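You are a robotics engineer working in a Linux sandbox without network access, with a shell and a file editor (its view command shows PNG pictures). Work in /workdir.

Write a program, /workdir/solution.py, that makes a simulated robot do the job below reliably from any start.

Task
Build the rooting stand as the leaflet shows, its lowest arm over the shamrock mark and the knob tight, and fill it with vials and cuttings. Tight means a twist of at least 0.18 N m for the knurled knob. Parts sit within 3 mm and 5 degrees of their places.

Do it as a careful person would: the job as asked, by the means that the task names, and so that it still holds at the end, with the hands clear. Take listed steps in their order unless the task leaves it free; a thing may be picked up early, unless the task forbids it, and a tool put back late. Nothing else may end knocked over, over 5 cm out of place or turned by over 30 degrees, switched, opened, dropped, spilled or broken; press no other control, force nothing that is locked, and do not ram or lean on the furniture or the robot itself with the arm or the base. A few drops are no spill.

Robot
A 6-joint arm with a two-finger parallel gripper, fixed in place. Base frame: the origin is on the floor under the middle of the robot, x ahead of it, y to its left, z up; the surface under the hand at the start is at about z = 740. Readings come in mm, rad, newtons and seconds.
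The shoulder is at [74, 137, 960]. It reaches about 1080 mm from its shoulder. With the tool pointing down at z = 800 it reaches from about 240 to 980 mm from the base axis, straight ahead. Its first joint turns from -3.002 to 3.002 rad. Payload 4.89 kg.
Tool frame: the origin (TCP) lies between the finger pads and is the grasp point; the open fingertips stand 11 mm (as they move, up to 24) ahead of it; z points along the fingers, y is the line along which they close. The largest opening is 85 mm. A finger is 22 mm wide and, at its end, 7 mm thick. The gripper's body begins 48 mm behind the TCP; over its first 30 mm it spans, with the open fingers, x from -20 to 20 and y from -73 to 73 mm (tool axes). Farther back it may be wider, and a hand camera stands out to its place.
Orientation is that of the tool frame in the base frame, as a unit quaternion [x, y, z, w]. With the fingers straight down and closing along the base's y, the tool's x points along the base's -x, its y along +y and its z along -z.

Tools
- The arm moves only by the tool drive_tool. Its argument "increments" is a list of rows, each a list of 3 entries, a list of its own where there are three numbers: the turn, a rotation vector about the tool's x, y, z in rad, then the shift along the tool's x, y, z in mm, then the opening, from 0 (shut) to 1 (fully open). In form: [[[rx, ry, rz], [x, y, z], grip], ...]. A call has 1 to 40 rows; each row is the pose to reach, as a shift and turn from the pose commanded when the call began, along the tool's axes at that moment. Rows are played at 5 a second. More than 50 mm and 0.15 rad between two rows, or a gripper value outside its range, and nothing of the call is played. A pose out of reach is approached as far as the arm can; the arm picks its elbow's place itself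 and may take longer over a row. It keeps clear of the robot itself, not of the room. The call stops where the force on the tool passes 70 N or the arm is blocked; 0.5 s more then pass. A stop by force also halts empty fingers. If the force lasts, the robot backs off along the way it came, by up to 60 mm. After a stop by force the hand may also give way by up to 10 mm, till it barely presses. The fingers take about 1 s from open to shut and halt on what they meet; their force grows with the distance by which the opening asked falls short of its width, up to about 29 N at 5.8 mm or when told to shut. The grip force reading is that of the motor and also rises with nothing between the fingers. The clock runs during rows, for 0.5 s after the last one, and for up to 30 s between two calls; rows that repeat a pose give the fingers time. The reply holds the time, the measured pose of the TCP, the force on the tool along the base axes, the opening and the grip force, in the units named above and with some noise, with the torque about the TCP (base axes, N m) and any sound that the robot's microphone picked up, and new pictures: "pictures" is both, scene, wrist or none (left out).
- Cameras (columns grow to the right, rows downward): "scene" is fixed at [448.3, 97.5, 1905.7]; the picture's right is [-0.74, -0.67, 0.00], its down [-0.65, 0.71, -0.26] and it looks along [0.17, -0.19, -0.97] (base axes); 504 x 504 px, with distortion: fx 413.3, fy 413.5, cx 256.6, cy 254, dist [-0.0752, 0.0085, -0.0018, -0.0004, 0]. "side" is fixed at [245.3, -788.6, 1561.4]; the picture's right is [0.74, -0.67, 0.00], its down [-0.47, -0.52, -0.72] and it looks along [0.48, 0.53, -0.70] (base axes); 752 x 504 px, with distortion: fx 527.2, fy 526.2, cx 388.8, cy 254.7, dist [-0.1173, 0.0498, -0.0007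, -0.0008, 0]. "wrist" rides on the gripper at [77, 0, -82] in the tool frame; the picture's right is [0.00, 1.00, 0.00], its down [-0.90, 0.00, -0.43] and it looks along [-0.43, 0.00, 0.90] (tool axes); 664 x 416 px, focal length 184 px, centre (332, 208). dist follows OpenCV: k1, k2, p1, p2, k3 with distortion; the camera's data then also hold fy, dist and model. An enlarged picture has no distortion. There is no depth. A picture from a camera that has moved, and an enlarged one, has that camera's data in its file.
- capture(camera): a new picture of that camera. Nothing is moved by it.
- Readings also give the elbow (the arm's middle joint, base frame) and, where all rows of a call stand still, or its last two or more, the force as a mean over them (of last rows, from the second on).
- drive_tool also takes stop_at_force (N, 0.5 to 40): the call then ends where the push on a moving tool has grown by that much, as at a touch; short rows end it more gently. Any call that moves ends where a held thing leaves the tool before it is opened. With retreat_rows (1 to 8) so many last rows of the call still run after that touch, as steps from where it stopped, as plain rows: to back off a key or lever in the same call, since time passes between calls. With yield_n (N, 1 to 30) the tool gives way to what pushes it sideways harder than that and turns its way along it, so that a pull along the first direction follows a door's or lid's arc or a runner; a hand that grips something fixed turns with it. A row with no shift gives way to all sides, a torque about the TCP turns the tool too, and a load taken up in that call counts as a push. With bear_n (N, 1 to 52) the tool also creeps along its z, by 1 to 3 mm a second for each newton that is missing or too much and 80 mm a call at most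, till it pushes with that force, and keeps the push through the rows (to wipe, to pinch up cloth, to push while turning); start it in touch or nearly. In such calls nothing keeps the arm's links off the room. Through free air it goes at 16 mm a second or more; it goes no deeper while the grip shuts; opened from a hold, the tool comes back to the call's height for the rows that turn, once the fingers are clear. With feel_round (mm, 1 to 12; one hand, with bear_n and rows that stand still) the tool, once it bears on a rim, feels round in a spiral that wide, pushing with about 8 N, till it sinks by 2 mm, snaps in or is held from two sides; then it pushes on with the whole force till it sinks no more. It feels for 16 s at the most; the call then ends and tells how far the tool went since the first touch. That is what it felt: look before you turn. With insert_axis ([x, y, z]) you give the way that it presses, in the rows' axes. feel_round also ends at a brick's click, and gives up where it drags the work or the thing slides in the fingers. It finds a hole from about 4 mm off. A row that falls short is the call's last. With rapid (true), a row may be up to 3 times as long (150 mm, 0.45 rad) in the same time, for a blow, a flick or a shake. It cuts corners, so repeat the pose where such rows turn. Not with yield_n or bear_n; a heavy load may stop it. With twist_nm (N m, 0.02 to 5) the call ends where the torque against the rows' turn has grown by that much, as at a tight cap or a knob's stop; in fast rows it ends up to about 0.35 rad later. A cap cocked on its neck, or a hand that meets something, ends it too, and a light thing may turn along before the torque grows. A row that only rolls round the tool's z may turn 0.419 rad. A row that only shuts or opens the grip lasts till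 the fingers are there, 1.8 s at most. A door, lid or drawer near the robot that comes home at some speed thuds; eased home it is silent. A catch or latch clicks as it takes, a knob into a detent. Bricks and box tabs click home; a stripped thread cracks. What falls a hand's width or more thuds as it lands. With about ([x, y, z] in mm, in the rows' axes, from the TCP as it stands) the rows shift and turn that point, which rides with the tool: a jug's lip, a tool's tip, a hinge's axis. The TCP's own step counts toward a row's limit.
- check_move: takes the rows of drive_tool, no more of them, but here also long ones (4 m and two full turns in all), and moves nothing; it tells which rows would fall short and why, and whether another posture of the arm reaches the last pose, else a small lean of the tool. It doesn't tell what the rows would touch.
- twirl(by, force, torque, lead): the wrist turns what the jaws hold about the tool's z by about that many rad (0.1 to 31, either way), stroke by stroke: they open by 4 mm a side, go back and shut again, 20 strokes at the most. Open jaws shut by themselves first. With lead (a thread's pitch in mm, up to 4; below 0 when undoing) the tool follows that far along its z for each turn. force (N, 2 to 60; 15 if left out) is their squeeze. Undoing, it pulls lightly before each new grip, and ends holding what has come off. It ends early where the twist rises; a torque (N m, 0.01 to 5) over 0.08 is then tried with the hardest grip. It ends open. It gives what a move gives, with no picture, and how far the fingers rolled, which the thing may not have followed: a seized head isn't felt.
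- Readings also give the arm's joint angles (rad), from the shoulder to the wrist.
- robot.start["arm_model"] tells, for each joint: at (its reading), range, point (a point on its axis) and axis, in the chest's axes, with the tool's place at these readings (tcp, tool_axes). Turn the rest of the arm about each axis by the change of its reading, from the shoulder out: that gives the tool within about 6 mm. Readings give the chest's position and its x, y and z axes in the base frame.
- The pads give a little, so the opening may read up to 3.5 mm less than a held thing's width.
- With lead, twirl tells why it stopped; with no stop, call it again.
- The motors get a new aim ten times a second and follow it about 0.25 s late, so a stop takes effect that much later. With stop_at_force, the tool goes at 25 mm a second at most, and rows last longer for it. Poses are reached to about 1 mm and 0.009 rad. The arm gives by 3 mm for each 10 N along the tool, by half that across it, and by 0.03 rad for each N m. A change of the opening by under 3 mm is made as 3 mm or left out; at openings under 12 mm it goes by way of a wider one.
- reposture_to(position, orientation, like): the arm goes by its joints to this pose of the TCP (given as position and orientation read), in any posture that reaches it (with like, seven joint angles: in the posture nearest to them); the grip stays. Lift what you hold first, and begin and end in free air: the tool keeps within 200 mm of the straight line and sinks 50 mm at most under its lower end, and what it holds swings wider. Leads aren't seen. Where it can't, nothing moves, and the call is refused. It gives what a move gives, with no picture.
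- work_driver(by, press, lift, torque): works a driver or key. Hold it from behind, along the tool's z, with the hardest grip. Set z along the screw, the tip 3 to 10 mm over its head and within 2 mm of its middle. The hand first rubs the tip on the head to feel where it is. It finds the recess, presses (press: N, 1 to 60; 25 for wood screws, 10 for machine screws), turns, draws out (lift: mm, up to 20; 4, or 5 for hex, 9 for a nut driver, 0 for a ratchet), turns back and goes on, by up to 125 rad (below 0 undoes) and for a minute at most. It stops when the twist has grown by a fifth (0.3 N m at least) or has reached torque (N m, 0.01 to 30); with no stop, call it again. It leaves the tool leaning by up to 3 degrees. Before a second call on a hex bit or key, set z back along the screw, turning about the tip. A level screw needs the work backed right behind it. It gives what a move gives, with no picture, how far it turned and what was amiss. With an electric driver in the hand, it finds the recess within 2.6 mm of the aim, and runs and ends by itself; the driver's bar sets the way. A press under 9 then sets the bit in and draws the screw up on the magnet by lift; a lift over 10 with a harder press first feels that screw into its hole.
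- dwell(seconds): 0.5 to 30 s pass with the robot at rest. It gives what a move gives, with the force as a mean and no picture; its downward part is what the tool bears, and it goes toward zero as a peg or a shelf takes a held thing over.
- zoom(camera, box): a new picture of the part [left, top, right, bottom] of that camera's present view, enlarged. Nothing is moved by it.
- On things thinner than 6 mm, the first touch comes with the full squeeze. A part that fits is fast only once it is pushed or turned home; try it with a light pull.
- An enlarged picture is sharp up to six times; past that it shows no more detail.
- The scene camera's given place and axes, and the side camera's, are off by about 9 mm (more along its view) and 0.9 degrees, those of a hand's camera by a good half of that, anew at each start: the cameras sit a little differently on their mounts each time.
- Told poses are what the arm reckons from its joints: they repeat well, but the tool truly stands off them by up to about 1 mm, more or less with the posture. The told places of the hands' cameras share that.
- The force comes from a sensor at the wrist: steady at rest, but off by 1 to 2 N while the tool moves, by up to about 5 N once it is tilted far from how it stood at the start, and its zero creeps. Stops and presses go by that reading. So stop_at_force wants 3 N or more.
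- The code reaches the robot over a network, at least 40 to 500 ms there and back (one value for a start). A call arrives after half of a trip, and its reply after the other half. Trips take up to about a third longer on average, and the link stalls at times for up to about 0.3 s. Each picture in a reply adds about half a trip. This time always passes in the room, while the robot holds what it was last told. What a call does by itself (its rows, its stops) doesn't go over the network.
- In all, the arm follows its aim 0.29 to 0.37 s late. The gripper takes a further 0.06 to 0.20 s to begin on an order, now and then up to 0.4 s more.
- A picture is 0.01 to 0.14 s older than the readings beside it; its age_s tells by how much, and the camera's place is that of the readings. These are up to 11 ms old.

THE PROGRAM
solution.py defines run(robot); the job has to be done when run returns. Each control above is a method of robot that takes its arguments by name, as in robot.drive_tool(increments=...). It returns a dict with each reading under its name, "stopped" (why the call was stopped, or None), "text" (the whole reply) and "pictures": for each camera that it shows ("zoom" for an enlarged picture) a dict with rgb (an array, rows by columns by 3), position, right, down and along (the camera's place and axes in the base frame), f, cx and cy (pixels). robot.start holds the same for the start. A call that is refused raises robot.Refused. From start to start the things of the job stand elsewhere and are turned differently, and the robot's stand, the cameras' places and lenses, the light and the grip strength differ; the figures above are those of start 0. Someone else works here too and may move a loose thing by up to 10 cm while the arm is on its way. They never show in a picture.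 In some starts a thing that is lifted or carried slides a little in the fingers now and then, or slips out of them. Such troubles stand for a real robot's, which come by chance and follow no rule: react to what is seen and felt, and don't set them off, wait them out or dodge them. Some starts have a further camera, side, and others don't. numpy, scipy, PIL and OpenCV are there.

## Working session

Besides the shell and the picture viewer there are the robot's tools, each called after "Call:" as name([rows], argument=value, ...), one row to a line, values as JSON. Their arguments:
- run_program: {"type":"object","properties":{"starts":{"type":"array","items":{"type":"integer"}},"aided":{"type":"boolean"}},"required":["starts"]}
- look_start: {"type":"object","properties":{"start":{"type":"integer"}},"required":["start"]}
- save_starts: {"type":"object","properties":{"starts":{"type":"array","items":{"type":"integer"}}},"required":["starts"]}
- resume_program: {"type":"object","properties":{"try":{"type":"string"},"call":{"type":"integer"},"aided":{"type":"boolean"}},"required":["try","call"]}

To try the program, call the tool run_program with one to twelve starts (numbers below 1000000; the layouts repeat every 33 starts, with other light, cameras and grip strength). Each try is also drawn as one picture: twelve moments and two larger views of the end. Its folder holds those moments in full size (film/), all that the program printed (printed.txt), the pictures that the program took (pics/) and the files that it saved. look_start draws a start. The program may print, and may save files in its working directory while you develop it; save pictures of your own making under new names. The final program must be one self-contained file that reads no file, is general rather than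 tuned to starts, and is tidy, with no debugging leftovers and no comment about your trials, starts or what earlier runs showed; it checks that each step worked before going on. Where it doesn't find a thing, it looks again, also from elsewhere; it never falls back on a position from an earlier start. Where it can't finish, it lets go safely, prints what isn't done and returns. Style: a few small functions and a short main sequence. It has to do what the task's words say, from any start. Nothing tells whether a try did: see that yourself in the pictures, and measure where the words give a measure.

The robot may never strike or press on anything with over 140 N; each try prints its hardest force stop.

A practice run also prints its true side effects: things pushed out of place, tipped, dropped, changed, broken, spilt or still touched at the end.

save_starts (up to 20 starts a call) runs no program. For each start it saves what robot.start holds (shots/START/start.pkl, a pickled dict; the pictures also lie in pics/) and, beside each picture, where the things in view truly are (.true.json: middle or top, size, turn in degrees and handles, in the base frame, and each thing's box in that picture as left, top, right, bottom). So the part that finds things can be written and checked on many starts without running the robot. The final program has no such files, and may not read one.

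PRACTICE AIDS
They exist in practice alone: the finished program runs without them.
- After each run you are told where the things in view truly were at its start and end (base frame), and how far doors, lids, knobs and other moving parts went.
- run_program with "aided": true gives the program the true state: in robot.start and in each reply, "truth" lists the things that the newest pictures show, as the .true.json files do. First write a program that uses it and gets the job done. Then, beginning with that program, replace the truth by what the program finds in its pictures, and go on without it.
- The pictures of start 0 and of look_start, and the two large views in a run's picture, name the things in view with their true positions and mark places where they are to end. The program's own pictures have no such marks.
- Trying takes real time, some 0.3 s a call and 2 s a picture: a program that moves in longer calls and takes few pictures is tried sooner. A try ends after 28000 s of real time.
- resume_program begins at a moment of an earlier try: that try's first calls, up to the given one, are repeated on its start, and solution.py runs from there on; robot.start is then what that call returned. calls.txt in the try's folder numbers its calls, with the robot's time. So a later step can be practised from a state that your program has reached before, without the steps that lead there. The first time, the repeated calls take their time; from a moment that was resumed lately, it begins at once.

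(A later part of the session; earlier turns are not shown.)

Call:
run_program(starts=[106,117,132,133,134,135,136,137,138,140,141,142])

```text
start 106: the program ran to its end; ended at 2325 s after 1101 calls; force stops 0; side effects: rs cutting1 broken; picture: runs/060_start106/film.png
truly, at the start (base frame, mm): marble foot middle [310.0, 432.0, 838.0], turned -74.0 degrees; foot collar middle [473.0, 651.0, 746.0], turned 151.0 degrees; long sleeve middle [73.0, 591.0, 760.0], turned 179.0 degrees; oak arm middle [40.0, 729.0, 746.0], turned 137.0 degrees; spacer ring middle [528.0, 612.0, 748.0], turned -177.0 degrees; oak arm middle [213.0, 684.0, 746.0], turned -8.0 degrees; spacer ring middle [333.0, 882.0, 748.0], turned 75.0 degrees; oak arm middle [371.0, 786.0, 746.0], turned -61.0 degrees; spacer ring middle [327.0, 650.0, 748.0], turned -101.0 degrees; oak arm middle [189.0, 926.0, 746.0], turned -92.0 degrees; top washer middle [385.0, 570.0, 744.0], turned -106.0 degrees; blue vial middle [481.0, 487.0, 776.0], turned -49.0 degrees; spider plantlet middle [890.0, 257.0, 753.0], turned -126.0 degrees; blue vial middle [473.0, 210.0, 776.0], turned -106.0 degrees; purple cutting middle [484.0, 408.0, 757.0], turned 160.0 degrees; blue vial middle [548.0, 501.0, 776.0], turned 149.0 degrees
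truly, at the end (base frame, mm): marble foot middle [310.0, 432.0, 838.0], turned -74.0 degrees; foot collar middle [310.0, 432.0, 772.0], turned 158.0 degrees; long sleeve middle [310.0, 433.0, 798.0], turned -174.0 degrees; oak arm middle [321.0, 397.0, 852.0], turned -74.0 degrees; spacer ring middle [310.0, 432.0, 894.0], turned -166.0 degrees; oak arm middle [274.0, 422.0, 824.0], turned -164.0 degrees; spacer ring middle [311.0, 432.0, 838.0], turned 68.0 degrees; oak arm middle [346.0, 443.0, 880.0], turned 15.0 degrees; spacer ring middle [311.0, 433.0, 866.0], turned -89.0 degrees; oak arm middle [300.0, 469.0, 908.0], turned 105.0 degrees; top washer middle [310.0, 432.0, 918.0], turned -104.0 degrees; blue vial middle [382.0, 454.0, 862.0], turned -29.0 degrees; spider plantlet middle [384.0, 451.0, 914.0], turned 146.0 degrees; blue vial middle [239.0, 413.0, 806.0], turned -134.0 degrees; purple cutting middle [255.0, 508.0, 750.0], turned 137.0 degrees; blue vial middle [291.0, 505.0, 890.0], turned 146.0 degrees
twist 0.27 2
18 purple it did not go home
PRESS  of base, trunk or arm so far: 52 N
PRESS  of base, trunk or arm so far: 52 N
stop
18 purple the way was blocked
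PRESS  of base, trunk or arm so far: 52 N
18 purple the fingers are empty
18 purple none is to be seen or reached
18 purple the grip missed
18 purple none is to be seen or reached
18 purple none is to be seen or reached
18 purple none is to be seen or reached
18 purple the grip missed
18 purple none is to be seen or reached
18 purple the grip missed
Stopped, as no purple is to be seen or reached. Not done: purple.

start 117: the program ran to its end; ended at 1341 s after 559 calls; force stops 0; side effects: none; picture: runs/060_start117/film.png
truly, at the start (base frame, mm): marble foot middle [515.0, 567.0, 838.0], turned 44.0 degrees; foot collar middle [375.0, 361.0, 746.0], turned 75.0 degrees; long sleeve middle [345.0, 804.0, 760.0], turned -143.0 degrees; oak arm middle [277.0, 629.0, 746.0], turned 73.0 degrees; spacer ring middle [105.0, 875.0, 748.0], turned 30.0 degrees; oak arm middle [191.0, 527.0, 746.0], turned -132.0 degrees; spacer ring middle [307.0, 497.0, 748.0], turned -71.0 degrees; oak arm middle [124.0, 760.0, 746.0], turned -57.0 degrees; spacer ring middle [334.0, 562.0, 748.0], turned -134.0 degrees; oak arm middle [340.0, 949.0, 746.0], turned 77.0 degrees; top washer middle [665.0, 495.0, 744.0], turned -2.0 degrees; blue vial middle [875.0, 273.0, 776.0], turned 34.0 degrees; spider plantlet middle [693.0, 121.0, 754.0], turned 61.0 degrees; blue vial middle [392.0, 463.0, 776.0], turned -13.0 degrees; purple cutting middle [686.0, 521.0, 753.0], turned -125.0 degrees; blue vial middle [674.0, 77.0, 776.0], turned -91.0 degrees
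truly, at the end (base frame, mm): marble foot middle [515.0, 567.0, 838.0], turned 45.0 degrees; foot collar middle [515.0, 567.0, 772.0], turned 74.0 degrees; long sleeve middle [516.0, 566.0, 798.0], turned -95.0 degrees; oak arm middle [542.0, 540.0, 824.0], turned -45.0 degrees; spacer ring middle [515.0, 567.0, 894.0], turned 31.0 degrees; oak arm middle [488.0, 593.0, 880.0], turned 135.0 degrees; spacer ring middle [515.0, 567.0, 838.0], turned -74.0 degrees; oak arm middle [541.0, 593.0, 852.0], turned 45.0 degrees; spacer ring middle [514.0, 566.0, 866.0], turned -140.0 degrees; oak arm middle [489.0, 540.0, 908.0], turned -136.0 degrees; top washer middle [515.0, 567.0, 918.0], turned 15.0 degrees; blue vial middle [568.0, 514.0, 806.0], turned -75.0 degrees; spider plantlet middle [463.0, 619.0, 914.0], turned -142.0 degrees; blue vial middle [461.0, 619.0, 862.0], turned 19.0 degrees; purple cutting middle [463.0, 516.0, 942.0], turned 77.0 degrees; blue vial middle [568.0, 621.0, 834.0], turned -112.0 degrees
twist 0.29 6
The stand is built and filled.

start 132: the program ran to its end; ended at 1566 s after 692 calls; force stops 0; side effects: none; picture: runs/060_start132/film.png
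truly, at the start (base frame, mm): marble foot middle [727.0, -58.0, 838.0], turned -95.0 degrees; foot collar middle [753.0, 79.0, 746.0], turned -26.0 degrees; long sleeve middle [625.0, 235.0, 760.0], turned -159.0 degrees; oak arm middle [652.0, 379.0, 746.0], turned 49.0 degrees; spacer ring middle [653.0, -199.0, 748.0], turned -139.0 degrees; oak arm middle [651.0, 142.0, 746.0], turned 140.0 degrees; spacer ring middle [883.0, 138.0, 748.0], turned -52.0 degrees; oak arm middle [874.0, 286.0, 746.0], turned -114.0 degrees; spacer ring middle [808.0, 169.0, 748.0], turned 92.0 degrees; oak arm middle [837.0, 417.0, 746.0], turned 165.0 degrees; top washer middle [861.0, 16.0, 744.0], turned -156.0 degrees; blue vial middle [871.0, -42.0, 776.0], turned 21.0 degrees; spider plantlet middle [715.0, -609.0, 753.0], turned -135.0 degrees; blue vial middle [558.0, -3.0, 776.0], turned -165.0 degrees; purple cutting middle [552.0, -123.0, 754.0], turned 36.0 degrees; blue vial middle [840.0, -181.0, 776.0], turned -146.0 degrees
truly, at the end (base frame, mm): marble foot middle [727.0, -58.0, 838.0], turned -93.0 degrees; foot collar middle [727.0, -58.0, 772.0], turned -42.0 degrees; long sleeve middle [727.0, -58.0, 798.0], turned 141.0 degrees; oak arm middle [690.0, -56.0, 824.0], turned 177.0 degrees; spacer ring middle [727.0, -59.0, 894.0], turned -136.0 degrees; oak arm middle [725.0, -96.0, 852.0], turned -93.0 degrees; spacer ring middle [727.0, -59.0, 866.0], turned -71.0 degrees; oak arm middle [730.0, -21.0, 908.0], turned 86.0 degrees; spacer ring middle [728.0, -59.0, 838.0], turned 76.0 degrees; oak arm middle [765.0, -61.0, 880.0], turned -3.0 degrees; top washer middle [727.0, -59.0, 918.0], turned -142.0 degrees; blue vial middle [802.0, -63.0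, 862.0], turned -16.0 degrees; spider plantlet middle [800.0, -60.0, 914.0], turned -28.0 degrees; blue vial middle [722.0, -133.0, 834.0], turned -141.0 degrees; purple cutting middle [725.0, -133.0, 886.0], turned 21.0 degrees; blue vial middle [653.0, -53.0, 806.0], turned 90.0 degrees
0 collar the grip is not free after all
0 collar the grip is not free after all
4 arm it slipped out
9 washer it slipped out
twist 0.3 8
14 vial it slipped out
The stand is built and filled.

start 133: the program ran to its end; ended at 1311 s after 533 calls; force stops 0; side effects: none; picture: runs/060_start133/film.png
truly, at the start (base frame, mm): marble foot middle [199.0, 443.0, 838.0], turned 59.0 degrees; foot collar middle [-70.0, 802.0, 746.0], turned -43.0 degrees; long sleeve middle [270.0, 577.0, 760.0], turned -51.0 degrees; oak arm middle [106.0, 772.0, 746.0], turned 134.0 degrees; spacer ring middle [151.0, 678.0, 748.0], turned -129.0 degrees; oak arm middle [36.0, 490.0, 746.0], turned -149.0 degrees; spacer ring middle [283.0, 828.0, 748.0], turned 69.0 degrees; oak arm middle [150.0, 841.0, 746.0], turned -60.0 degrees; spacer ring middle [54.0, 625.0, 748.0], turned 68.0 degrees; oak arm middle [301.0, 964.0, 746.0], turned -161.0 degrees; top washer middle [224.0, 749.0, 744.0], turned -156.0 degrees; blue vial middle [542.0, 185.0, 776.0], turned -3.0 degrees; spider plantlet middle [338.0, 206.0, 754.0], turned 149.0 degrees; blue vial middle [715.0, 416.0, 776.0], turned -77.0 degrees; purple cutting middle [508.0, 477.0, 770.0], turned -124.0 degrees; blue vial middle [383.0, 619.0, 776.0], turned 111.0 degrees
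truly, at the end (base frame, mm): marble foot middle [199.0, 443.0, 838.0], turned 59.0 degrees; foot collar middle [199.0, 444.0, 772.0], turned -56.0 degrees; long sleeve middle [199.0, 443.0, 798.0], turned -53.0 degrees; oak arm middle [167.0, 462.0, 880.0], turned 149.0 degrees; spacer ring middle [198.0, 443.0, 866.0], turned -120.0 degrees; oak arm middle [218.0, 475.0, 852.0], turned 59.0 degrees; spacer ring middle [198.0, 443.0, 894.0], turned -10.0 degrees; oak arm middle [231.0, 424.0, 824.0], turned -31.0 degrees; spacer ring middle [198.0, 444.0, 838.0], turned 178.0 degrees; oak arm middle [179.0, 411.0, 908.0], turned -122.0 degrees; top washer middle [199.0, 443.0, 918.0], turned -164.0 degrees; blue vial middle [160.0, 379.0, 890.0], turned -9.0 degrees; spider plantlet middle [134.0, 480.0, 914.0], turned 114.0 degrees; blue vial middle [264.0, 405.0, 806.0], turned -47.0 degrees; purple cutting middle [234.0, 507.0, 886.0], turned -146.0 degrees; blue vial middle [135.0, 483.0, 862.0], turned 131.0 degrees
twist 0.26 9
The stand is built and filled.

start 134: the program ran to its end; ended at 872 s after 329 calls; force stops 0; side effects: none; picture: runs/060_start134/film.png
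truly, at the start (base frame, mm): marble foot middle [428.0, 19.0, 838.0], turned 81.0 degrees; foot collar middle [459.0, 218.0, 746.0], turned 21.0 degrees; long sleeve middle [778.0, 168.0, 760.0], turned 93.0 degrees; oak arm middle [547.0, 422.0, 746.0], turned -91.0 degrees; spacer ring middle [694.0, 108.0, 748.0], turned 58.0 degrees; oak arm middle [612.0, 450.0, 746.0], turned -87.0 degrees; spacer ring middle [639.0, 193.0, 748.0], turned 4.0 degrees; oak arm middle [447.0, 370.0, 746.0], turned 113.0 degrees; spacer ring middle [808.0, 444.0, 748.0], turned -91.0 degrees; oak arm middle [723.0, 329.0, 746.0], turned 64.0 degrees; top washer middle [639.0, 143.0, 744.0], turned 178.0 degrees; blue vial middle [737.0, -438.0, 776.0], turned -9.0 degrees; spider plantlet middle [864.0, -446.0, 753.0], turned 113.0 degrees; blue vial middle [441.0, -396.0, 776.0], turned 66.0 degrees; purple cutting middle [533.0, 70.0, 753.0], turned 41.0 degrees; blue vial middle [734.0, -60.0, 776.0], turned 130.0 degrees
truly, at the end (base frame, mm): marble foot middle [428.0, 19.0, 838.0], turned 81.0 degrees; foot collar middle [374.0, 287.0, 746.0], turned 95.0 degrees; long sleeve middle [778.0, 168.0, 760.0], turned 93.0 degrees; oak arm middle [547.0, 422.0, 746.0], turned -91.0 degrees; spacer ring middle [694.0, 108.0, 748.0], turned 58.0 degrees; oak arm middle [612.0, 450.0, 746.0], turned -87.0 degrees; spacer ring middle [639.0, 193.0, 748.0], turned 4.0 degrees; oak arm middle [447.0, 370.0, 746.0], turned 113.0 degrees; spacer ring middle [808.0, 444.0, 748.0], turned -91.0 degrees; oak arm middle [723.0, 329.0, 746.0], turned 64.0 degrees; top washer middle [639.0, 143.0, 744.0], turned 178.0 degrees; blue vial middle [737.0, -438.0, 776.0], turned -9.0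 degrees; spider plantlet middle [864.0, -446.0, 753.0], turned 113.0 degrees; blue vial middle [441.0, -396.0, 776.0], turned 66.0 degrees; purple cutting middle [533.0, 70.0, 753.0], turned 41.0 degrees; blue vial middle [734.0, -60.0, 776.0], turned 130.0 degrees
0 collar it slipped out
Stopped, as collar: it slipped out. Not done: collar, sleeve, arm, spacer, arm, spacer, arm, spacer, arm, washer, knob, vial, vial, vial, vial, spider, purple, spider, purple.

start 135: the program ran to its end; ended at 1444 s after 650 calls; force stops 0; side effects: none; picture: runs/060_start135/film.png
truly, at the start (base frame, mm): marble foot middle [503.0, 463.0, 838.0], turned -49.0 degrees; foot collar middle [159.0, 453.0, 746.0], turned -124.0 degrees; long sleeve middle [385.0, 422.0, 760.0], turned 149.0 degrees; oak arm middle [30.0, 601.0, 746.0], turned -130.0 degrees; spacer ring middle [146.0, 718.0, 748.0], turned 144.0 degrees; oak arm middle [304.0, 787.0, 746.0], turned 151.0 degrees; spacer ring middle [151.0, 627.0, 748.0], turned 130.0 degrees; oak arm middle [9.0, 795.0, 746.0], turned -23.0 degrees; spacer ring middle [66.0, 467.0, 748.0], turned 161.0 degrees; oak arm middle [389.0, 593.0, 746.0], turned -43.0 degrees; top washer middle [301.0, 681.0, 744.0], turned 80.0 degrees; blue vial middle [532.0, 246.0, 776.0], turned 120.0 degrees; spider plantlet middle [800.0, 584.0, 753.0], turned -9.0 degrees; blue vial middle [632.0, 147.0, 776.0], turned 10.0 degrees; purple cutting middle [658.0, 384.0, 770.0], turned 48.0 degrees; blue vial middle [460.0, 329.0, 776.0], turned 109.0 degrees
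truly, at the end (base frame, mm): marble foot middle [503.0, 463.0, 838.0], turned -49.0 degrees; foot collar middle [504.0, 463.0, 772.0], turned -104.0 degrees; long sleeve middle [504.0, 463.0, 798.0], turned 147.0 degrees; oak arm middle [475.0, 438.0, 824.0], turned -139.0 degrees; spacer ring middle [504.0, 464.0, 894.0], turned 135.0 degrees; oak arm middle [532.0, 488.0, 880.0], turned 40.0 degrees; spacer ring middle [504.0, 463.0, 838.0], turned 129.0 degrees; oak arm middle [528.0, 435.0, 852.0], turned -49.0 degrees; spacer ring middle [503.0, 463.0, 866.0], turned 160.0 degrees; oak arm middle [479.0, 492.0, 908.0], turned 131.0 degrees; top washer middle [504.0, 464.0, 918.0], turned 112.0 degrees; blue vial middle [552.0, 406.0, 834.0], turned 137.0 degrees; spider plantlet middle [558.0, 513.0, 914.0], turned 27.0 degrees; blue vial middle [447.0, 414.0, 806.0], turned -14.0 degrees; purple cutting middle [455.0, 519.0, 942.0], turned -84.0 degrees; blue vial middle [454.0, 521.0, 890.0], turned 130.0 degrees
6 arm it slipped out
twist 0.3 7
The stand is built and filled.

start 136: the program ran to its end; ended at 1383 s after 556 calls; force stops 0; side effects: none; picture: runs/060_start136/film.png
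truly, at the start (base frame, mm): marble foot middle [388.0, 552.0, 838.0], turned -54.0 degrees; foot collar middle [244.0, 609.0, 746.0], turned -2.0 degrees; long sleeve middle [221.0, 766.0, 760.0], turned 163.0 degrees; oak arm middle [113.0, 834.0, 746.0], turned -60.0 degrees; spacer ring middle [205.0, 467.0, 748.0], turned -103.0 degrees; oak arm middle [92.0, 592.0, 746.0], turned 94.0 degrees; spacer ring middle [466.0, 664.0, 748.0], turned 80.0 degrees; oak arm middle [226.0, 890.0, 746.0], turned -63.0 degrees; spacer ring middle [265.0, 723.0, 748.0], turned 48.0 degrees; oak arm middle [343.0, 966.0, 746.0], turned 148.0 degrees; top washer middle [191.0, 702.0, 744.0], turned 83.0 degrees; blue vial middle [305.0, 346.0, 776.0], turned 163.0 degrees; spider plantlet middle [282.0, 273.0, 757.0], turned 16.0 degrees; blue vial middle [366.0, 357.0, 776.0], turned 135.0 degrees; purple cutting middle [644.0, 362.0, 770.0], turned -135.0 degrees; blue vial middle [773.0, 215.0, 776.0], turned 156.0 degrees
truly, at the end (base frame, mm): marble foot middle [388.0, 552.0, 838.0], turned -54.0 degrees; foot collar middle [388.0, 552.0, 772.0], turned -24.0 degrees; long sleeve middle [388.0, 552.0, 798.0], turned -179.0 degrees; oak arm middle [410.0, 522.0, 852.0], turned -54.0 degrees; spacer ring middle [387.0, 553.0, 866.0], turned -107.0 degrees; oak arm middle [358.0, 530.0, 824.0], turned -144.0 degrees; spacer ring middle [388.0, 552.0, 894.0], turned 70.0 degrees; oak arm middle [418.0, 575.0, 880.0], turned 36.0 degrees; spacer ring middle [389.0, 552.0, 838.0], turned 54.0 degrees; oak arm middle [366.0, 583.0, 908.0], turned 125.0 degrees; top washer middle [388.0, 553.0, 918.0], turned 57.0 degrees; blue vial middle [344.0, 614.0, 890.0],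 turned -156.0 degrees; spider plantlet middle [326.0, 510.0, 858.0], turned -1.0 degrees; blue vial middle [449.0, 597.0, 862.0], turned 134.0 degrees; purple cutting middle [343.0, 615.0, 942.0], turned 131.0 degrees; blue vial middle [328.0, 508.0, 806.0], turned 14.0 degrees
8 arm things are not where they were
twist 0.27 6
The stand is built and filled.

start 137: the program ran to its end; ended at 1488 s after 643 calls; force stops 0; side effects: none; picture: runs/060_start137/film.png
truly, at the start (base frame, mm): marble foot middle [357.0, 612.0, 838.0], turned -45.0 degrees; foot collar middle [461.0, 680.0, 746.0], turned 76.0 degrees; long sleeve middle [117.0, 665.0, 760.0], turned -66.0 degrees; oak arm middle [-131.0, 773.0, 746.0], turned 147.0 degrees; spacer ring middle [263.0, 452.0, 748.0], turned 3.0 degrees; oak arm middle [23.0, 764.0, 746.0], turned -112.0 degrees; spacer ring middle [-54.0, 857.0, 748.0], turned 167.0 degrees; oak arm middle [126.0, 911.0, 746.0], turned -101.0 degrees; spacer ring middle [150.0, 520.0, 748.0], turned 54.0 degrees; oak arm middle [211.0, 978.0, 746.0], turned -57.0 degrees; top washer middle [276.0, 863.0, 744.0], turned -150.0 degrees; blue vial middle [726.0, 623.0, 776.0], turned -96.0 degrees; spider plantlet middle [489.0, 643.0, 755.0], turned -6.0 degrees; blue vial middle [329.0, 392.0, 776.0], turned 5.0 degrees; purple cutting middle [405.0, 490.0, 757.0], turned -69.0 degrees; blue vial middle [353.0, 456.0, 776.0], turned -176.0 degrees
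truly, at the end (base frame, mm): marble foot middle [357.0, 611.0, 838.0], turned -45.0 degrees; foot collar middle [357.0, 611.0, 772.0], turned 71.0 degrees; long sleeve middle [357.0, 611.0, 798.0], turned -59.0 degrees; oak arm middle [331.0, 585.0, 824.0], turned -135.0 degrees; spacer ring middle [358.0, 611.0, 894.0], turned 11.0 degrees; oak arm middle [384.0, 585.0, 852.0], turned -45.0 degrees; spacer ring middle [358.0, 612.0, 838.0], turned -173.0 degrees; oak arm middle [384.0, 638.0, 880.0], turned 45.0 degrees; spacer ring middle [358.0, 612.0, 866.0], turned 47.0 degrees; oak arm middle [331.0, 638.0, 908.0], turned 135.0 degrees; top washer middle [357.0, 611.0, 918.0], turned -135.0 degrees; blue vial middle [304.0, 664.0, 890.0], turned -93.0 degrees; spider plantlet middle [302.0, 557.0, 858.0], turned 45.0 degrees; blue vial middle [411.0, 665.0, 862.0], turned -27.0 degrees; purple cutting middle [412.0, 557.0, 886.0], turned -57.0 degrees; blue vial middle [411.0, 558.0, 834.0], turned -162.0 degrees
twist 0.29 5
15 spider things are not where they were
The stand is built and filled.

start 138: the program ran to its end; ended at 1314 s after 540 calls; force stops 0; side effects: none; picture: runs/060_start138/film.png
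truly, at the start (base frame, mm): marble foot middle [675.0, 275.0, 838.0], turned -89.0 degrees; foot collar middle [587.0, 112.0, 746.0], turned 84.0 degrees; long sleeve middle [843.0, 602.0, 760.0], turned 17.0 degrees; oak arm middle [544.0, 637.0, 746.0], turned -166.0 degrees; spacer ring middle [319.0, 404.0, 748.0], turned 102.0 degrees; oak arm middle [626.0, 406.0, 746.0], turned 158.0 degrees; spacer ring middle [745.0, 403.0, 748.0], turned -29.0 degrees; oak arm middle [665.0, 561.0, 746.0], turned 61.0 degrees; spacer ring middle [901.0, 529.0, 748.0], turned 146.0 degrees; oak arm middle [512.0, 350.0, 746.0], turned 112.0 degrees; top washer middle [521.0, 526.0, 744.0], turned 12.0 degrees; blue vial middle [436.0, 258.0, 776.0], turned 5.0 degrees; spider plantlet middle [293.0, -148.0, 754.0], turned 108.0 degrees; blue vial middle [582.0, 21.0, 776.0], turned -154.0 degrees; purple cutting middle [759.0, 188.0, 757.0], turned -170.0 degrees; blue vial middle [872.0, -53.0, 776.0], turned -81.0 degrees
truly, at the end (base frame, mm): marble foot middle [675.0, 275.0, 838.0], turned -89.0 degrees; foot collar middle [676.0, 275.0, 772.0], turned -11.0 degrees; long sleeve middle [675.0, 275.0, 798.0], turned 85.0 degrees; oak arm middle [677.0, 238.0, 852.0], turned -89.0 degrees; spacer ring middle [676.0, 276.0, 838.0], turned 102.0 degrees; oak arm middle [713.0, 276.0, 880.0], turned 1.0 degrees; spacer ring middle [676.0, 275.0, 866.0], turned -30.0 degrees; oak arm middle [676.0, 313.0, 908.0], turned 89.0 degrees; spacer ring middle [675.0, 275.0, 894.0], turned 131.0 degrees; oak arm middle [638.0, 274.0, 824.0], turned -179.0 degrees; top washer middle [675.0, 276.0, 918.0], turned -15.0 degrees; blue vial middle [677.0, 350.0, 890.0],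 turned 22.0 degrees; spider plantlet middle [750.0, 279.0, 914.0], turned -20.0 degrees; blue vial middle [678.0, 201.0, 834.0], turned -137.0 degrees; purple cutting middle [674.0, 351.0, 942.0], turned 146.0 degrees; blue vial middle [601.0, 274.0, 806.0], turned -133.0 degrees
twist 0.27 11
The stand is built and filled.

start 140: the program ran to its end; ended at 1300 s after 582 calls; force stops 0; side effects: none; picture: runs/060_start140/film.png
truly, at the start (base frame, mm): marble foot middle [592.0, 187.0, 838.0], turned -91.0 degrees; foot collar middle [722.0, 243.0, 746.0], turned -50.0 degrees; long sleeve middle [808.0, 547.0, 760.0], turned -154.0 degrees; oak arm middle [348.0, 417.0, 746.0], turned 146.0 degrees; spacer ring middle [562.0, 635.0, 748.0], turned -11.0 degrees; oak arm middle [669.0, 366.0, 746.0], turned -164.0 degrees; spacer ring middle [498.0, 328.0, 748.0], turned -78.0 degrees; oak arm middle [480.0, 451.0, 746.0], turned -1.0 degrees; spacer ring middle [579.0, 476.0, 748.0], turned -177.0 degrees; oak arm middle [678.0, 521.0, 746.0], turned 82.0 degrees; top washer middle [680.0, 693.0, 744.0], turned 112.0 degrees; blue vial middle [772.0, 3.0, 776.0], turned 45.0 degrees; spider plantlet middle [477.0, 185.0, 754.0], turned -70.0 degrees; blue vial middle [624.0, -260.0, 776.0], turned -149.0 degrees; purple cutting middle [674.0, -299.0, 753.0], turned 118.0 degrees; blue vial middle [415.0, -39.0, 776.0], turned -31.0 degrees
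truly, at the end (base frame, mm): marble foot middle [592.0, 187.0, 838.0], turned -92.0 degrees; foot collar middle [592.0, 187.0, 772.0], turned 0.0 degrees; long sleeve middle [592.0, 186.0, 798.0], turned -140.0 degrees; oak arm middle [555.0, 188.0, 824.0], turned 178.0 degrees; spacer ring middle [592.0, 186.0, 838.0], turned -29.0 degrees; oak arm middle [594.0, 224.0, 908.0], turned 87.0 degrees; spacer ring middle [591.0, 187.0, 894.0], turned -98.0 degrees; oak arm middle [590.0, 149.0, 852.0], turned -93.0 degrees; spacer ring middle [591.0, 187.0, 866.0], turned 150.0 degrees; oak arm middle [630.0, 185.0, 880.0], turned -4.0 degrees; top washer middle [592.0, 186.0, 918.0], turned 79.0 degrees; blue vial middle [667.0, 183.0, 862.0], turned -3.0 degrees; spider plantlet middle [666.0, 185.0, 914.0], turned -26.0 degrees; blue vial middle [517.0, 189.0, 806.0], turned 88.0 degrees; purple cutting middle [597.0, 258.0, 942.0], turned -61.0 degrees; blue vial middle [596.0, 260.0, 890.0], turned -30.0 degrees
twist 0.27 9
The stand is built and filled.

start 141: the program ran to its end; ended at 1460 s after 608 calls; force stops 0; side effects: none; picture: runs/060_start141/film.png
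truly, at the start (base frame, mm): marble foot middle [376.0, 613.0, 838.0], turned -49.0 degrees; foot collar middle [144.0, 711.0, 746.0], turned 94.0 degrees; long sleeve middle [511.0, 557.0, 760.0], turned -128.0 degrees; oak arm middle [95.0, 873.0, 746.0], turned -105.0 degrees; spacer ring middle [302.0, 861.0, 748.0], turned 42.0 degrees; oak arm middle [-37.0, 665.0, 746.0], turned -157.0 degrees; spacer ring middle [88.0, 662.0, 748.0], turned -44.0 degrees; oak arm middle [148.0, 583.0, 746.0], turned -136.0 degrees; spacer ring middle [495.0, 672.0, 748.0], turned 38.0 degrees; oak arm middle [214.0, 960.0, 746.0], turned -20.0 degrees; top washer middle [266.0, 670.0, 744.0], turned 50.0 degrees; blue vial middle [387.0, 335.0, 776.0], turned 60.0 degrees; spider plantlet middle [164.0, 404.0, 757.0], turned -120.0 degrees; blue vial middle [373.0, 234.0, 776.0], turned 170.0 degrees; purple cutting middle [623.0, 248.0, 757.0], turned 78.0 degrees; blue vial middle [392.0, 772.0, 776.0], turned -72.0 degrees
truly, at the end (base frame, mm): marble foot middle [376.0, 613.0, 838.0], turned -47.0 degrees; foot collar middle [375.0, 612.0, 772.0], turned 152.0 degrees; long sleeve middle [375.0, 612.0, 798.0], turned -123.0 degrees; oak arm middle [404.0, 638.0, 880.0], turned 43.0 degrees; spacer ring middle [376.0, 613.0, 838.0], turned 30.0 degrees; oak arm middle [349.0, 587.0, 824.0], turned -137.0 degrees; spacer ring middle [376.0, 612.0, 894.0], turned -43.0 degrees; oak arm middle [402.0, 585.0, 852.0], turned -47.0 degrees; spacer ring middle [375.0, 613.0, 866.0], turned 38.0 degrees; oak arm middle [351.0, 641.0, 908.0], turned 131.0 degrees; top washer middle [375.0, 612.0, 918.0], turned 31.0 degrees; blue vial middle [321.0, 561.0, 806.0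], turned 147.0 degrees; spider plantlet middle [433.0, 662.0, 914.0], turned 167.0 degrees; blue vial middle [326.0, 668.0, 890.0], turned 166.0 degrees; purple cutting middle [426.0, 556.0, 886.0], turned -130.0 degrees; blue vial middle [431.0, 664.0, 862.0], turned -31.0 degrees
8 arm things are not where they were
twist 0.3 6
The stand is built and filled.

start 142: the program ran to its end; ended at 1348 s after 574 calls; force stops 0; side effects: none; picture: runs/060_start142/film.png
truly, at the start (base frame, mm): marble foot middle [673.0, -147.0, 838.0], turned -74.0 degrees; foot collar middle [513.0, -21.0, 746.0], turned 85.0 degrees; long sleeve middle [749.0, 243.0, 760.0], turned -19.0 degrees; oak arm middle [773.0, 81.0, 746.0], turned -104.0 degrees; spacer ring middle [842.0, 145.0, 748.0], turned 125.0 degrees; oak arm middle [567.0, 197.0, 746.0], turned 126.0 degrees; spacer ring middle [583.0, 371.0, 748.0], turned -73.0 degrees; oak arm middle [833.0, 264.0, 746.0], turned 128.0 degrees; spacer ring middle [752.0, 310.0, 748.0], turned 73.0 degrees; oak arm middle [578.0, 59.0, 746.0], turned 167.0 degrees; top washer middle [498.0, -149.0, 744.0], turned 86.0 degrees; blue vial middle [803.0, -192.0, 776.0], turned 106.0 degrees; spider plantlet middle [390.0, -498.0, 753.0], turned 42.0 degrees; blue vial middle [765.0, -576.0, 776.0], turned 72.0 degrees; purple cutting middle [925.0, -543.0, 757.0], turned 11.0 degrees; blue vial middle [432.0, -433.0, 776.0], turned -120.0 degrees
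truly, at the end (base frame, mm): marble foot middle [673.0, -147.0, 838.0], turned -74.0 degrees; foot collar middle [672.0, -147.0, 772.0], turned 88.0 degrees; long sleeve middle [673.0, -147.0, 798.0], turned -17.0 degrees; oak arm middle [709.0, -137.0, 880.0], turned 16.0 degrees; spacer ring middle [673.0, -147.0, 894.0], turned 101.0 degrees; oak arm middle [637.0, -157.0, 824.0], turned -164.0 degrees; spacer ring middle [673.0, -146.0, 866.0], turned -68.0 degrees; oak arm middle [684.0, -183.0, 852.0], turned -74.0 degrees; spacer ring middle [674.0, -147.0, 838.0], turned 66.0 degrees; oak arm middle [663.0, -111.0, 908.0], turned 105.0 degrees; top washer middle [673.0, -147.0, 918.0], turned 107.0 degrees; blue vial middle [745.0, -126.0, 862.0], turned 73.0 degrees; spider plantlet middle [602.0, -165.0, 858.0], turned -58.0 degrees; blue vial middle [654.0, -74.0, 890.0], turned 95.0 degrees; purple cutting middle [653.0, -73.0, 942.0], turned 119.0 degrees; blue vial middle [602.0, -168.0, 806.0], turned 41.0 degrees
twist 0.29 10
The stand is built and filled.
```

```bash
cd /workdir && grep -v "view \|  play" runs/060_start134/trace.txt | cut -c1-200 | head -70; echo; grep -v "view \|  play" runs/060_start106/trace.txt | sed -n '/STEP 15/,$p' | cut -c1-220 | head -90
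```

```text
  92 calibrated 0.88 [427.67, 19.18, 740.85] [0.52, -1.36, -4.19, -0.01, 0.0, 0.0] facing 3.01
 396 map [[foot [428.0, 19.0, 839.0] 0.88] [tall rack [655.0, -315.0, 762.0] 0.92] [low rack [655.0, -210.0, 757.0] 0.86] [vial [441.0, -396.0, 777.0] 0.89] [vial [737.0, -438.0, 777.0] 0.84] [knob [4
 396 STEP 0 collar 0
 397 choice collar [460.0, 218.0, 747.0] cost 3.01 grip 2.46 place 0.24 tilt 54 at [-10.0, 0.0, 23.0]
 409 homing 0.77 True [-0.47, -0.34, 0.02] []
 410 homing 0.71 True [-0.48, -0.4, 0.1] []
 418 load 0.83 0.83 [1.52, 0.2, -1.09] [-0.04, 0.07, -0.05]
 420 SETBACK it slipped out
 420 STEP 0 collar 1
 434 map [[foot [428.0, 19.0, 839.0] 0.88] [spacer [639.0, 193.0, 749.0] 0.86] [washer [639.0, 142.0, 745.0] 0.79] [collar [439.0, 200.0, 747.0] 0.82] [purple [531.0, 69.0, 756.0] 0.89]]
 434 STEP 0 collar 2
 466 map [[arm [547.0, 422.0, 747.0] 0.79] [arm [612.0, 450.0, 747.0] 0.76] [purple [531.0, 69.0, 756.0] 0.89] [arm [447.0, 370.0, 747.0] 0.73] [collar [373.0, 287.0, 747.0] 0.78] [purple [515.0, 75.0
 466 STEP 0 collar 3
 474 SHORT 0]]
 475 SHORT 0]]
 492 map [[arm [547.0, 422.0, 747.0] 0.79] [arm [447.0, 370.0, 747.0] 0.72] [collar [373.0, 287.0, 747.0] 0.81]]
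 492 STEP 0 collar 4
 500 SHORT 0]]
 500 SHORT 0]]
 518 map [[arm [547.0, 422.0, 747.0] 0.79] [arm [447.0, 370.0, 747.0] 0.72] [collar [373.0, 287.0, 747.0] 0.83] [purple [481.0, 92.0, 812.0] 0.68]]
 518 STEP 0 collar 5
 525 SHORT 0]]
 525 SHORT 0]]
 543 map [[arm [547.0, 422.0, 747.0] 0.79] [purple [481.0, 92.0, 812.0] 0.68] [arm [447.0, 370.0, 747.0] 0.76] [collar [373.0, 287.0, 747.0] 0.84]]
 543 STEP 0 collar 6
 550 SHORT 0]]
 550 SHORT 0]]
 568 map [[arm [547.0, 422.0, 747.0] 0.79] [purple [481.0, 92.0, 812.0] 0.68] [arm [447.0, 370.0, 747.0] 0.71] [collar [373.0, 286.0, 747.0] 0.82]]
 568 STEP 0 collar 7
 575 SHORT 0]]
 576 SHORT 0]]
 593 map [[arm [547.0, 422.0, 747.0] 0.79] [purple [481.0, 92.0, 812.0] 0.68] [arm [447.0, 370.0, 747.0] 0.71] [collar [373.0, 287.0, 747.0] 0.81]]
 593 STEP 0 collar 8
 600 SHORT 0]]
 600 SHORT 0]]
 618 map [[arm [547.0, 422.0, 747.0] 0.79] [purple [481.0, 92.0, 812.0] 0.68] [arm [447.0, 370.0, 747.0] 0.72] [collar [373.0, 287.0, 747.0] 0.83]]
 618 STEP 0 collar 9
 625 SHORT 0]]
 625 SHORT 0]]
 643 map [[arm [547.0, 422.0, 747.0] 0.79] [purple [481.0, 92.0, 812.0] 0.68] [arm [447.0, 370.0, 747.0] 0.74] [collar [373.0, 287.0, 747.0] 0.84]]
 643 STEP 0 collar 10
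 649 SHORT 0]]
 650 SHORT 0]]
 668 map [[arm [547.0, 422.0, 747.0] 0.79] [purple [481.0, 92.0, 812.0] 0.68] [arm [447.0, 370.0, 747.0] 0.72] [collar [373.0, 287.0, 747.0] 0.80]]
 668 STEP 0 collar 11
 676 SHORT 0]]
 676 SHORT 0]]
 698 map [[arm [547.0, 422.0, 747.0] 0.79] [purple [481.0, 92.0, 812.0] 0.68] [arm [447.0, 370.0, 747.0] 0.74] [collar [373.0, 287.0, 747.0] 0.81]]
 698 STEP 0 collar 12
 707 SHORT 0]]
 708 SHORT 0]]
 730 map [[arm [547.0, 422.0, 747.0] 0.79] [purple [481.0, 92.0, 812.0] 0.68] [arm [447.0, 370.0, 747.0] 0.73] [collar [373.0, 287.0, 747.0] 0.82]]
 730 STEP 0 collar 13
 738 SHORT 0]]
 739 SHORT 0]]
 760 map [[arm [547.0, 422.0, 747.0] 0.79] [purple [481.0, 92.0, 812.0] 0.68] [arm [447.0, 370.0, 747.0] 0.72] [collar [373.0, 287.0, 747.0] 0.83]]
 760 STEP 0 collar 14
 769 SHORT 0]]
 770 SHORT 0]]
 793 map [[arm [547.0, 422.0, 747.0] 0.79] [purple [481.0, 92.0, 812.0] 0.68] [arm [447.0, 370.0, 747.0] 0.71] [collar [373.0, 287.0, 747.0] 0.82]]
 793 STEP 0 collar 15
 803 SHORT 0]]
 804 SHORT 0]]
 828 map [[arm [547.0, 422.0, 747.0] 0.79] [purple [481.0, 92.0, 812.0] 0.68] [arm [447.0, 370.0, 747.0] 0.72] [collar [373.0, 287.0, 747.0] 0.81]]
 828 STEP 0 collar 16
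 838 SHORT 0]]
 839 SHORT 0]]
 862 map [[arm [547.0, 422.0, 747.0] 0.79] [purple [481.0, 92.0, 812.0] 0.68] [arm [447.0, 370.0, 747.0] 0.72] [collar [373.0, 287.0, 747.0] 0.81]]
 862 STEP 0 collar 17
 871 SHORT 0]]

1740 STEP 15 spider 0
1740 choice spider [556.0, 190.0, 754.0] cost 2.11 grip 1.07 place 0.76 tilt -63 at [13.0, 0.0, 23.0]
1745 homing 0.94 True [0.02, -0.64, -0.76] []
1747 homing 0.89 True [0.32, 0.53, 0.99] []
1755 pinch 27.50 [28.00 0.10] 25.20 1.20
1766 load 0.95 0.95 [-0.37, -0.45, -1.23] [0.22, 1.26, -0.45]
1790 stand 0.75 [-0.3, -0.03, -0.04] 0.22
1791 host 0.77 [0.08, 0.08, -0.22] [0.09, 0.01, 0.01]
1791 load 0.81 0.81 [-0.05, -0.01, 0.12] [0.02, -0.03, -0.05]
1809 slid [0.12, 0.1, 1.98] [-0.1, -0.1, 0.4]
1817 seated spider 1 0.85 [-0.16, -0.34, 0.43] [-0.76, 0.65, 0.09]
1817 STEP 16 purple 0
1818 choice purple [850.0, 402.0, 756.0] cost 1.02 grip 0.86 place 0.13 tilt -72 at [14.0, 0.0, 20.0]
1822 homing 0.90 True [0.05, 0.63, -0.38] []
1824 homing 0.87 True [-0.12, 0.68, 0.1] []
1832 pinch 27.50 [28.00 0.20] 25.20 1.40
1842 load 0.93 0.93 [0.15, -0.38, 0.78] [0.1, -0.39, -0.32]
1859 stand 0.77 [0.72, -0.71, 0.13] 0.27
1859 host 0.74 [0.36, 0.07, -0.06] [-0.03, 0.05, -0.03]
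1859 load 0.83 0.83 [-0.26, -0.18, 0.35] [0.04, -0.28, -0.13]
1867 slid [0.03, -0.43, 1.7] [-0.3, 0.3, 0.3]
1875 seated purple 1 0.83 [0.12, 0.48, 0.45] [0.41, -0.57, 0.01]
1875 STEP 17 spider 0
1875 choice spider [891.0, 255.0, 756.0] cost 1.06 grip 0.88 place 0.16 tilt 81 at [-14.0, 0.0, 17.0]
1879 homing 0.93 True [-0.68, -0.13, -0.39] []
1880 homing 0.88 True [-0.3, 0.06, 0.26] []
1889 pinch 27.50 [27.20 0.00] 24.40 1.10
1900 load 0.83 0.83 [0.34, -0.66, 0.66] [0.12, 0.23, 0.76]
1913 stand 0.72 [-1.18, -0.11, -0.03] -0.15
1913 host 0.00 [0.0, 0.0, 0.0] [-0.0, 0.0, -0.0]
1913 load 0.82 0.82 [0.08, -0.22, 0.15] [0.04, 0.15, 0.25]
1921 slid [-0.14, -0.26, 1.08] [0.3, -0.5, 0.7]
1931 seated spider 1 0.78 [0.27, 0.47, -0.58] [0.43, 0.13, -0.09]
1931 STEP 18 purple 0
1931 choice purple [485.0, 408.0, 754.0] cost 1.29 grip 0.88 place 0.25 tilt 81 at [-14.0, 0.0, 17.0]
1932   route 68 14.23 20.43 [24.1, 39.64]
1938 homing 0.94 True [0.03, 0.14, -0.11] []
1938   route 8 0.00 22.04 [39.69, 22.04]
1940 homing 0.91 True [-0.09, 0.26, 0.78] []
1949 pinch 27.50 [27.20 0.00] 24.80 0.40
1960 load 0.89 0.89 [0.1, 0.14, -0.03] [-0.03, -0.36, -0.23]
1967   route 9 0.00 21.27 [21.27, 239.14]
1979 load 0.06 0.57 [-5.4, 2.4, 0.18] [-1.85, 3.23, -6.16]
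1990 stand 0.59 [0.64, 0.56, -0.02] 0.10
1990 host 0.00 [0.0, 0.0, 0.0] [-0.0, -0.0, -0.0]
1990 load 0.56 0.56 [-0.08, 0.04, -0.01] [-0.0, 0.18, -0.03]
2009 slid [0.19, 0.07, 7.1] [0.3, -0.4, 1.2]
2032 slid [-0.11, -0.83, 6.4] [0.4, -0.7, 1.4]
2049 SETBACK it did not go home
2049 STEP 18 purple 1
2060 stand 0.51 [-0.2, 0.35, -0.03] -0.29
2060 host 0.00 [0.0, 0.0, -0.0] [0.0, 0.0, -0.0]
2061 load 0.25 0.80 [-5.67, -1.52, 0.57] [1.2, 1.99, 5.46]
2067 SLACK False True
2068 put down purple [507.51, 487.98, 802.96] 30.00
2092 map [[foot [311.0, 432.0, 837.0] 0.51] [collar [311.0, 433.0, 772.0] 0.00] [sleeve [311.0, 432.0, 798.0] 0.00] [spacer [311.0, 432.0, 838.0] 0.00] [arm [321.0, 396.0, 852.0] 0.92] [spacer [311.0, 432.0, 866.0] 0.00]
2092 STEP 18 purple 2
2092 choice purple [430.0, 513.0, 754.0] cost 3.53 grip 0.95 place 2.02 tilt 99 at [-16.0, 0.0, 9.0]
2098 homing 0.92 True [-0.19, -0.65, -0.1] []
2099   route 9 0.00 24.08 [89.3, 24.08]
2101 homing 0.86 True [-0.5, -0.89, -0.57] []
2109 pinch 27.50 [27.20 0.10] 24.80 0.80
2119 load 0.74 0.93 [-2.25, -0.63, 3.12] [-0.13, 4.59, 1.4]
2120   route 10 0.00 14.85 [14.85, 72.99]
2127 PRESS  of base, trunk or arm so far: 52 N
2128 PRESS  of base, trunk or arm so far: 52 N
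stop
2128 SHORT 0]] | hardest press of base, trunk or arm so far: 52 N
2128 SETBACK the way was blocked
2128 STEP 18 purple 3
2133 PRESS  of base, trunk or arm so far: 52 N
2138 stand 0.30 [-1.05, 0.53, 0.0] 0.05
2138 host 0.04 [0.02, -0.04, 0.0] [0.0, 0.0, 0.0]
2138 load 0.05 0.05 [-0.5, 0.02, -0.55] [0.0, -0.05, -0.01]
2142 SLACK True False
2142 SETBACK the fingers are empty
2142 STEP 18 purple 4
2157 map [[foot [312.0, 432.0, 837.0] 0.30] [collar [312.0, 432.0, 772.0] 0.00] [sleeve [312.0, 432.0, 798.0] 0.00] [arm [276.0, 422.0, 824.0] 0.93] [spacer [312.0, 432.0, 838.0] 0.00] [arm [322.0, 396.0, 852.0] 0.92] [s
2157 STEP 18 purple 5
2157 choice purple [93.0, 606.0, 755.0] cost 1.35 grip 0.86 place 0.46 tilt -72 at [14.0, 0.0, 20.0]
2161 homing 0.82 True [-0.37, -0.23, 0.59] []
2163 homing 0.64 True [-0.54, 0.0, 1.71] []
2172 pinch 27.50 [27.60 0.10] 24.80 0.50
2187 pinch 27.00 [26.70 0.00] 23.90 0.40
2198 load 0.17 0.65 [-4.75, -1.38, 4.08] [1.57, -18.01, -3.09]
2210 stand 0.68 [1.4, -0.67, -0.14] -0.07
2210 host 0.72 [0.42, -0.45, -0.08] [-0.06, -0.09, -0.03]
2210 load 0.69 0.69 [0.12, -0.13, 0.68] [0.13, -0.51, -0.19]
2237 slid [0.64, -0.15, 1.79] [0.2, -0.1, 0.3]
2241 seated purple 1 0.31 [0.76, 0.23, -0.67] [0.41, -0.42, -0.02]
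```

View /workdir/runs/060_start134/film.png

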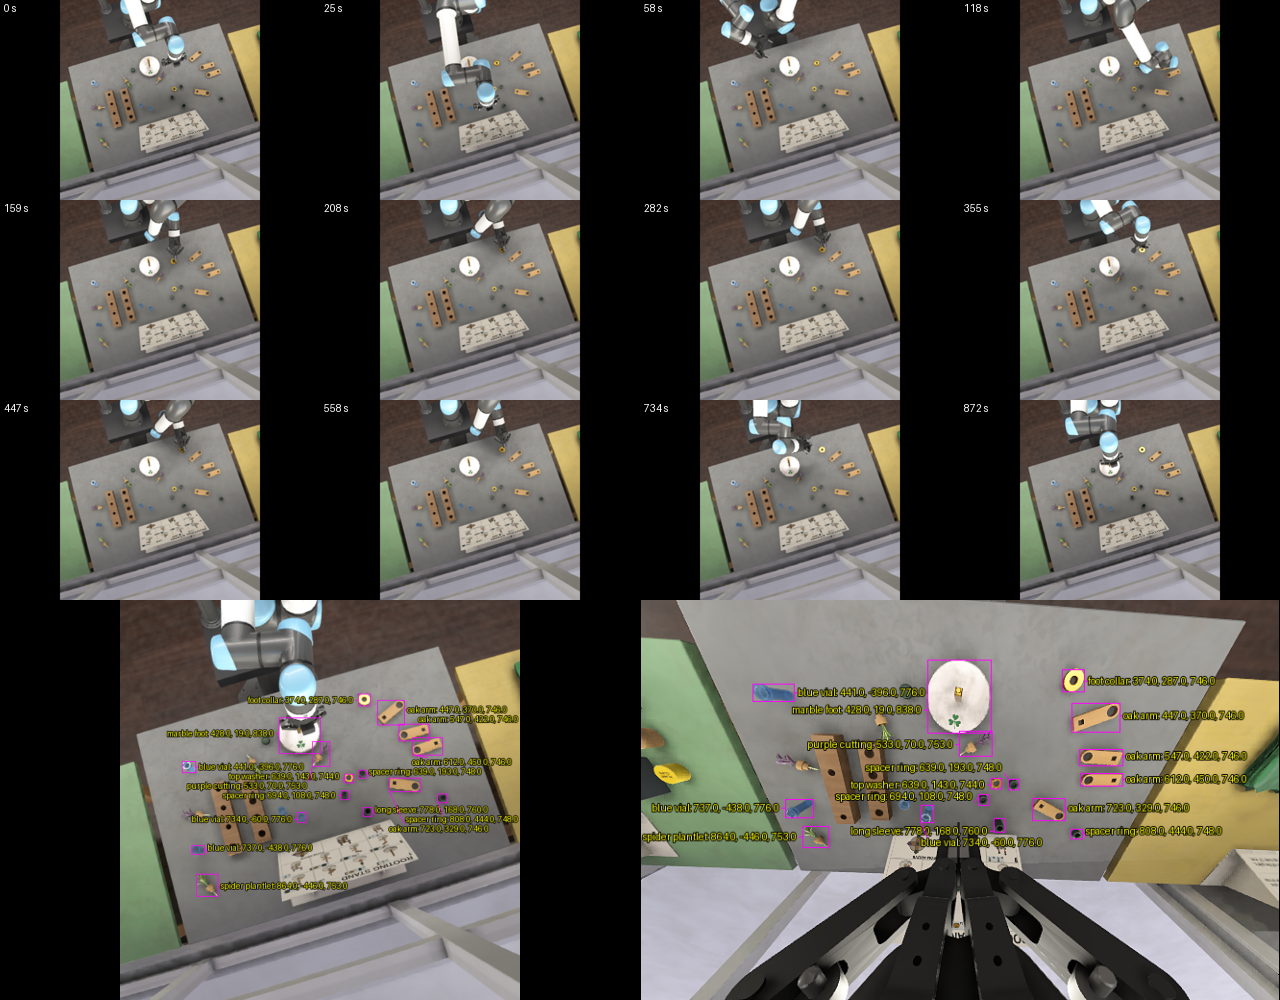

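```bash
cd /workdir && cat dev/show.py dev/rp.py; grep -n "view \|STEP\|SETBACK" runs/060_start134/trace.txt | sed -n 20,48p; grep -n "collar" dev/p2_shapes.py dev/p3_see.py dev/p4_find.py dev/p6_bench.py
```

```text
exec(open('dev/rp.py').read())
def show(run,s,n,R=None,reach=1.5):
    R=R or records(run,s); r=R[n]; cam=Camera(); cam.mount,cam.grey=r['mount'],r['grey']; v=mkview(r,cam)
    T=things(r['state'])+([Thing(r['load'][0],r['tool']@r['load'][1])] if r['load'] else [])
    im=overlay(v,[t for t in T if t.kind!='leaflet'],reach,1,T); cv2.putText(im,f'{s}:{n}',(5,20),0,.7,(255,255,0),2); return im
if sys.argv[0].endswith("show.py"):
    ims=[]; C={}
    for a in sys.argv[2:]:
        s,ns=a.split(':'); R=records(int(sys.argv[1]),int(s)); ims+=[show(0,s,int(n),R) for n in ns.split(',')]
    sheet(ims,'pics/a.png',3 if len(ims)!=4 else 2)
import glob, os
def trace(*a): pass
def keep(*a): pass
for f in sorted(glob.glob('dev/p[1-9]_*.py'))+['dev/dbg.py']: exec(compile(open(f).read(),f,'exec'))
def records(run,s):
    R=[]
    for name in sorted(glob.glob(f'runs/{run:03d}_start{s}/views*.pkl')):
      with open(name,'rb') as f:
        while True:
            try: R.append(pickle.load(f))
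            except EOFError: break
    return R
def mkview(r,cam):
    p=dict(r['pic']); p['rgb']=cv2.imdecode(p['rgb'],1); return View(p,cam,r['tool'],r['width'])
def start_of(s): return pickle.load(open(f'shots/{s if s<20 else 0}/start.pkl','rb'))
def load(run,s):
    R=records(run,s); cam=Camera(); cam.mount,cam.grey=R[-1]['mount'],R[-1]['grey']
    return R,cam,[mkview(r,cam) for r in R]
def things(st,keys=('stand','loose','boards')): return [Thing(k,p) for key in keys for k,p in st[key]]
def truth(s):
    T={}
    for f in glob.glob(f'shots/{s%33}/pics/*.true.json'):
        for t in json.load(open(f))['things']: T[(t['name'],round(t['centre'][0]/10),round(t['centre'][1]/10))]=t
    return list(T.values())
42:  81 view 19
45: 396 STEP 0 collar 0
48: 409 view 20
51: 410 view 21
58: 418 view 22
61: 420 SETBACK it slipped out
62: 420 STEP 0 collar 1
64: 423 view 23
66: 425 view 24
68: 428 view 25
70: 430 view 26
72: 434 STEP 0 collar 2
74: 440 view 27
80: 456 view 28
82: 459 view 29
84: 461 view 30
86: 464 view 31
88: 466 STEP 0 collar 3
90: 472 view 32
99: 482 view 33
101: 485 view 34
103: 487 view 35
105: 490 view 36
107: 492 STEP 0 collar 4
109: 497 view 37
118: 507 view 38
120: 510 view 39
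122: 512 view 40
124: 515 view 41
dev/p2_shapes.py:94:    "collar": ring("brass", 9.7, (22, 0), (22, 6.5), (19, 9.5), (15, 11.3), (10, 12)),
dev/p2_shapes.py:110:PARTS = {"arm": 4, "collar": 1, "washer": 1, "sleeve": 1, "spacer": 3, "knob": 1, "vial": 4}
dev/p4_find.py:6:RESTS = {"foot": (0,), "tall rack": (0,), "low rack": (0,), "arm": (0,), "collar": (0, 180), "washer": (0,), "sleeve": (0, 90),
```

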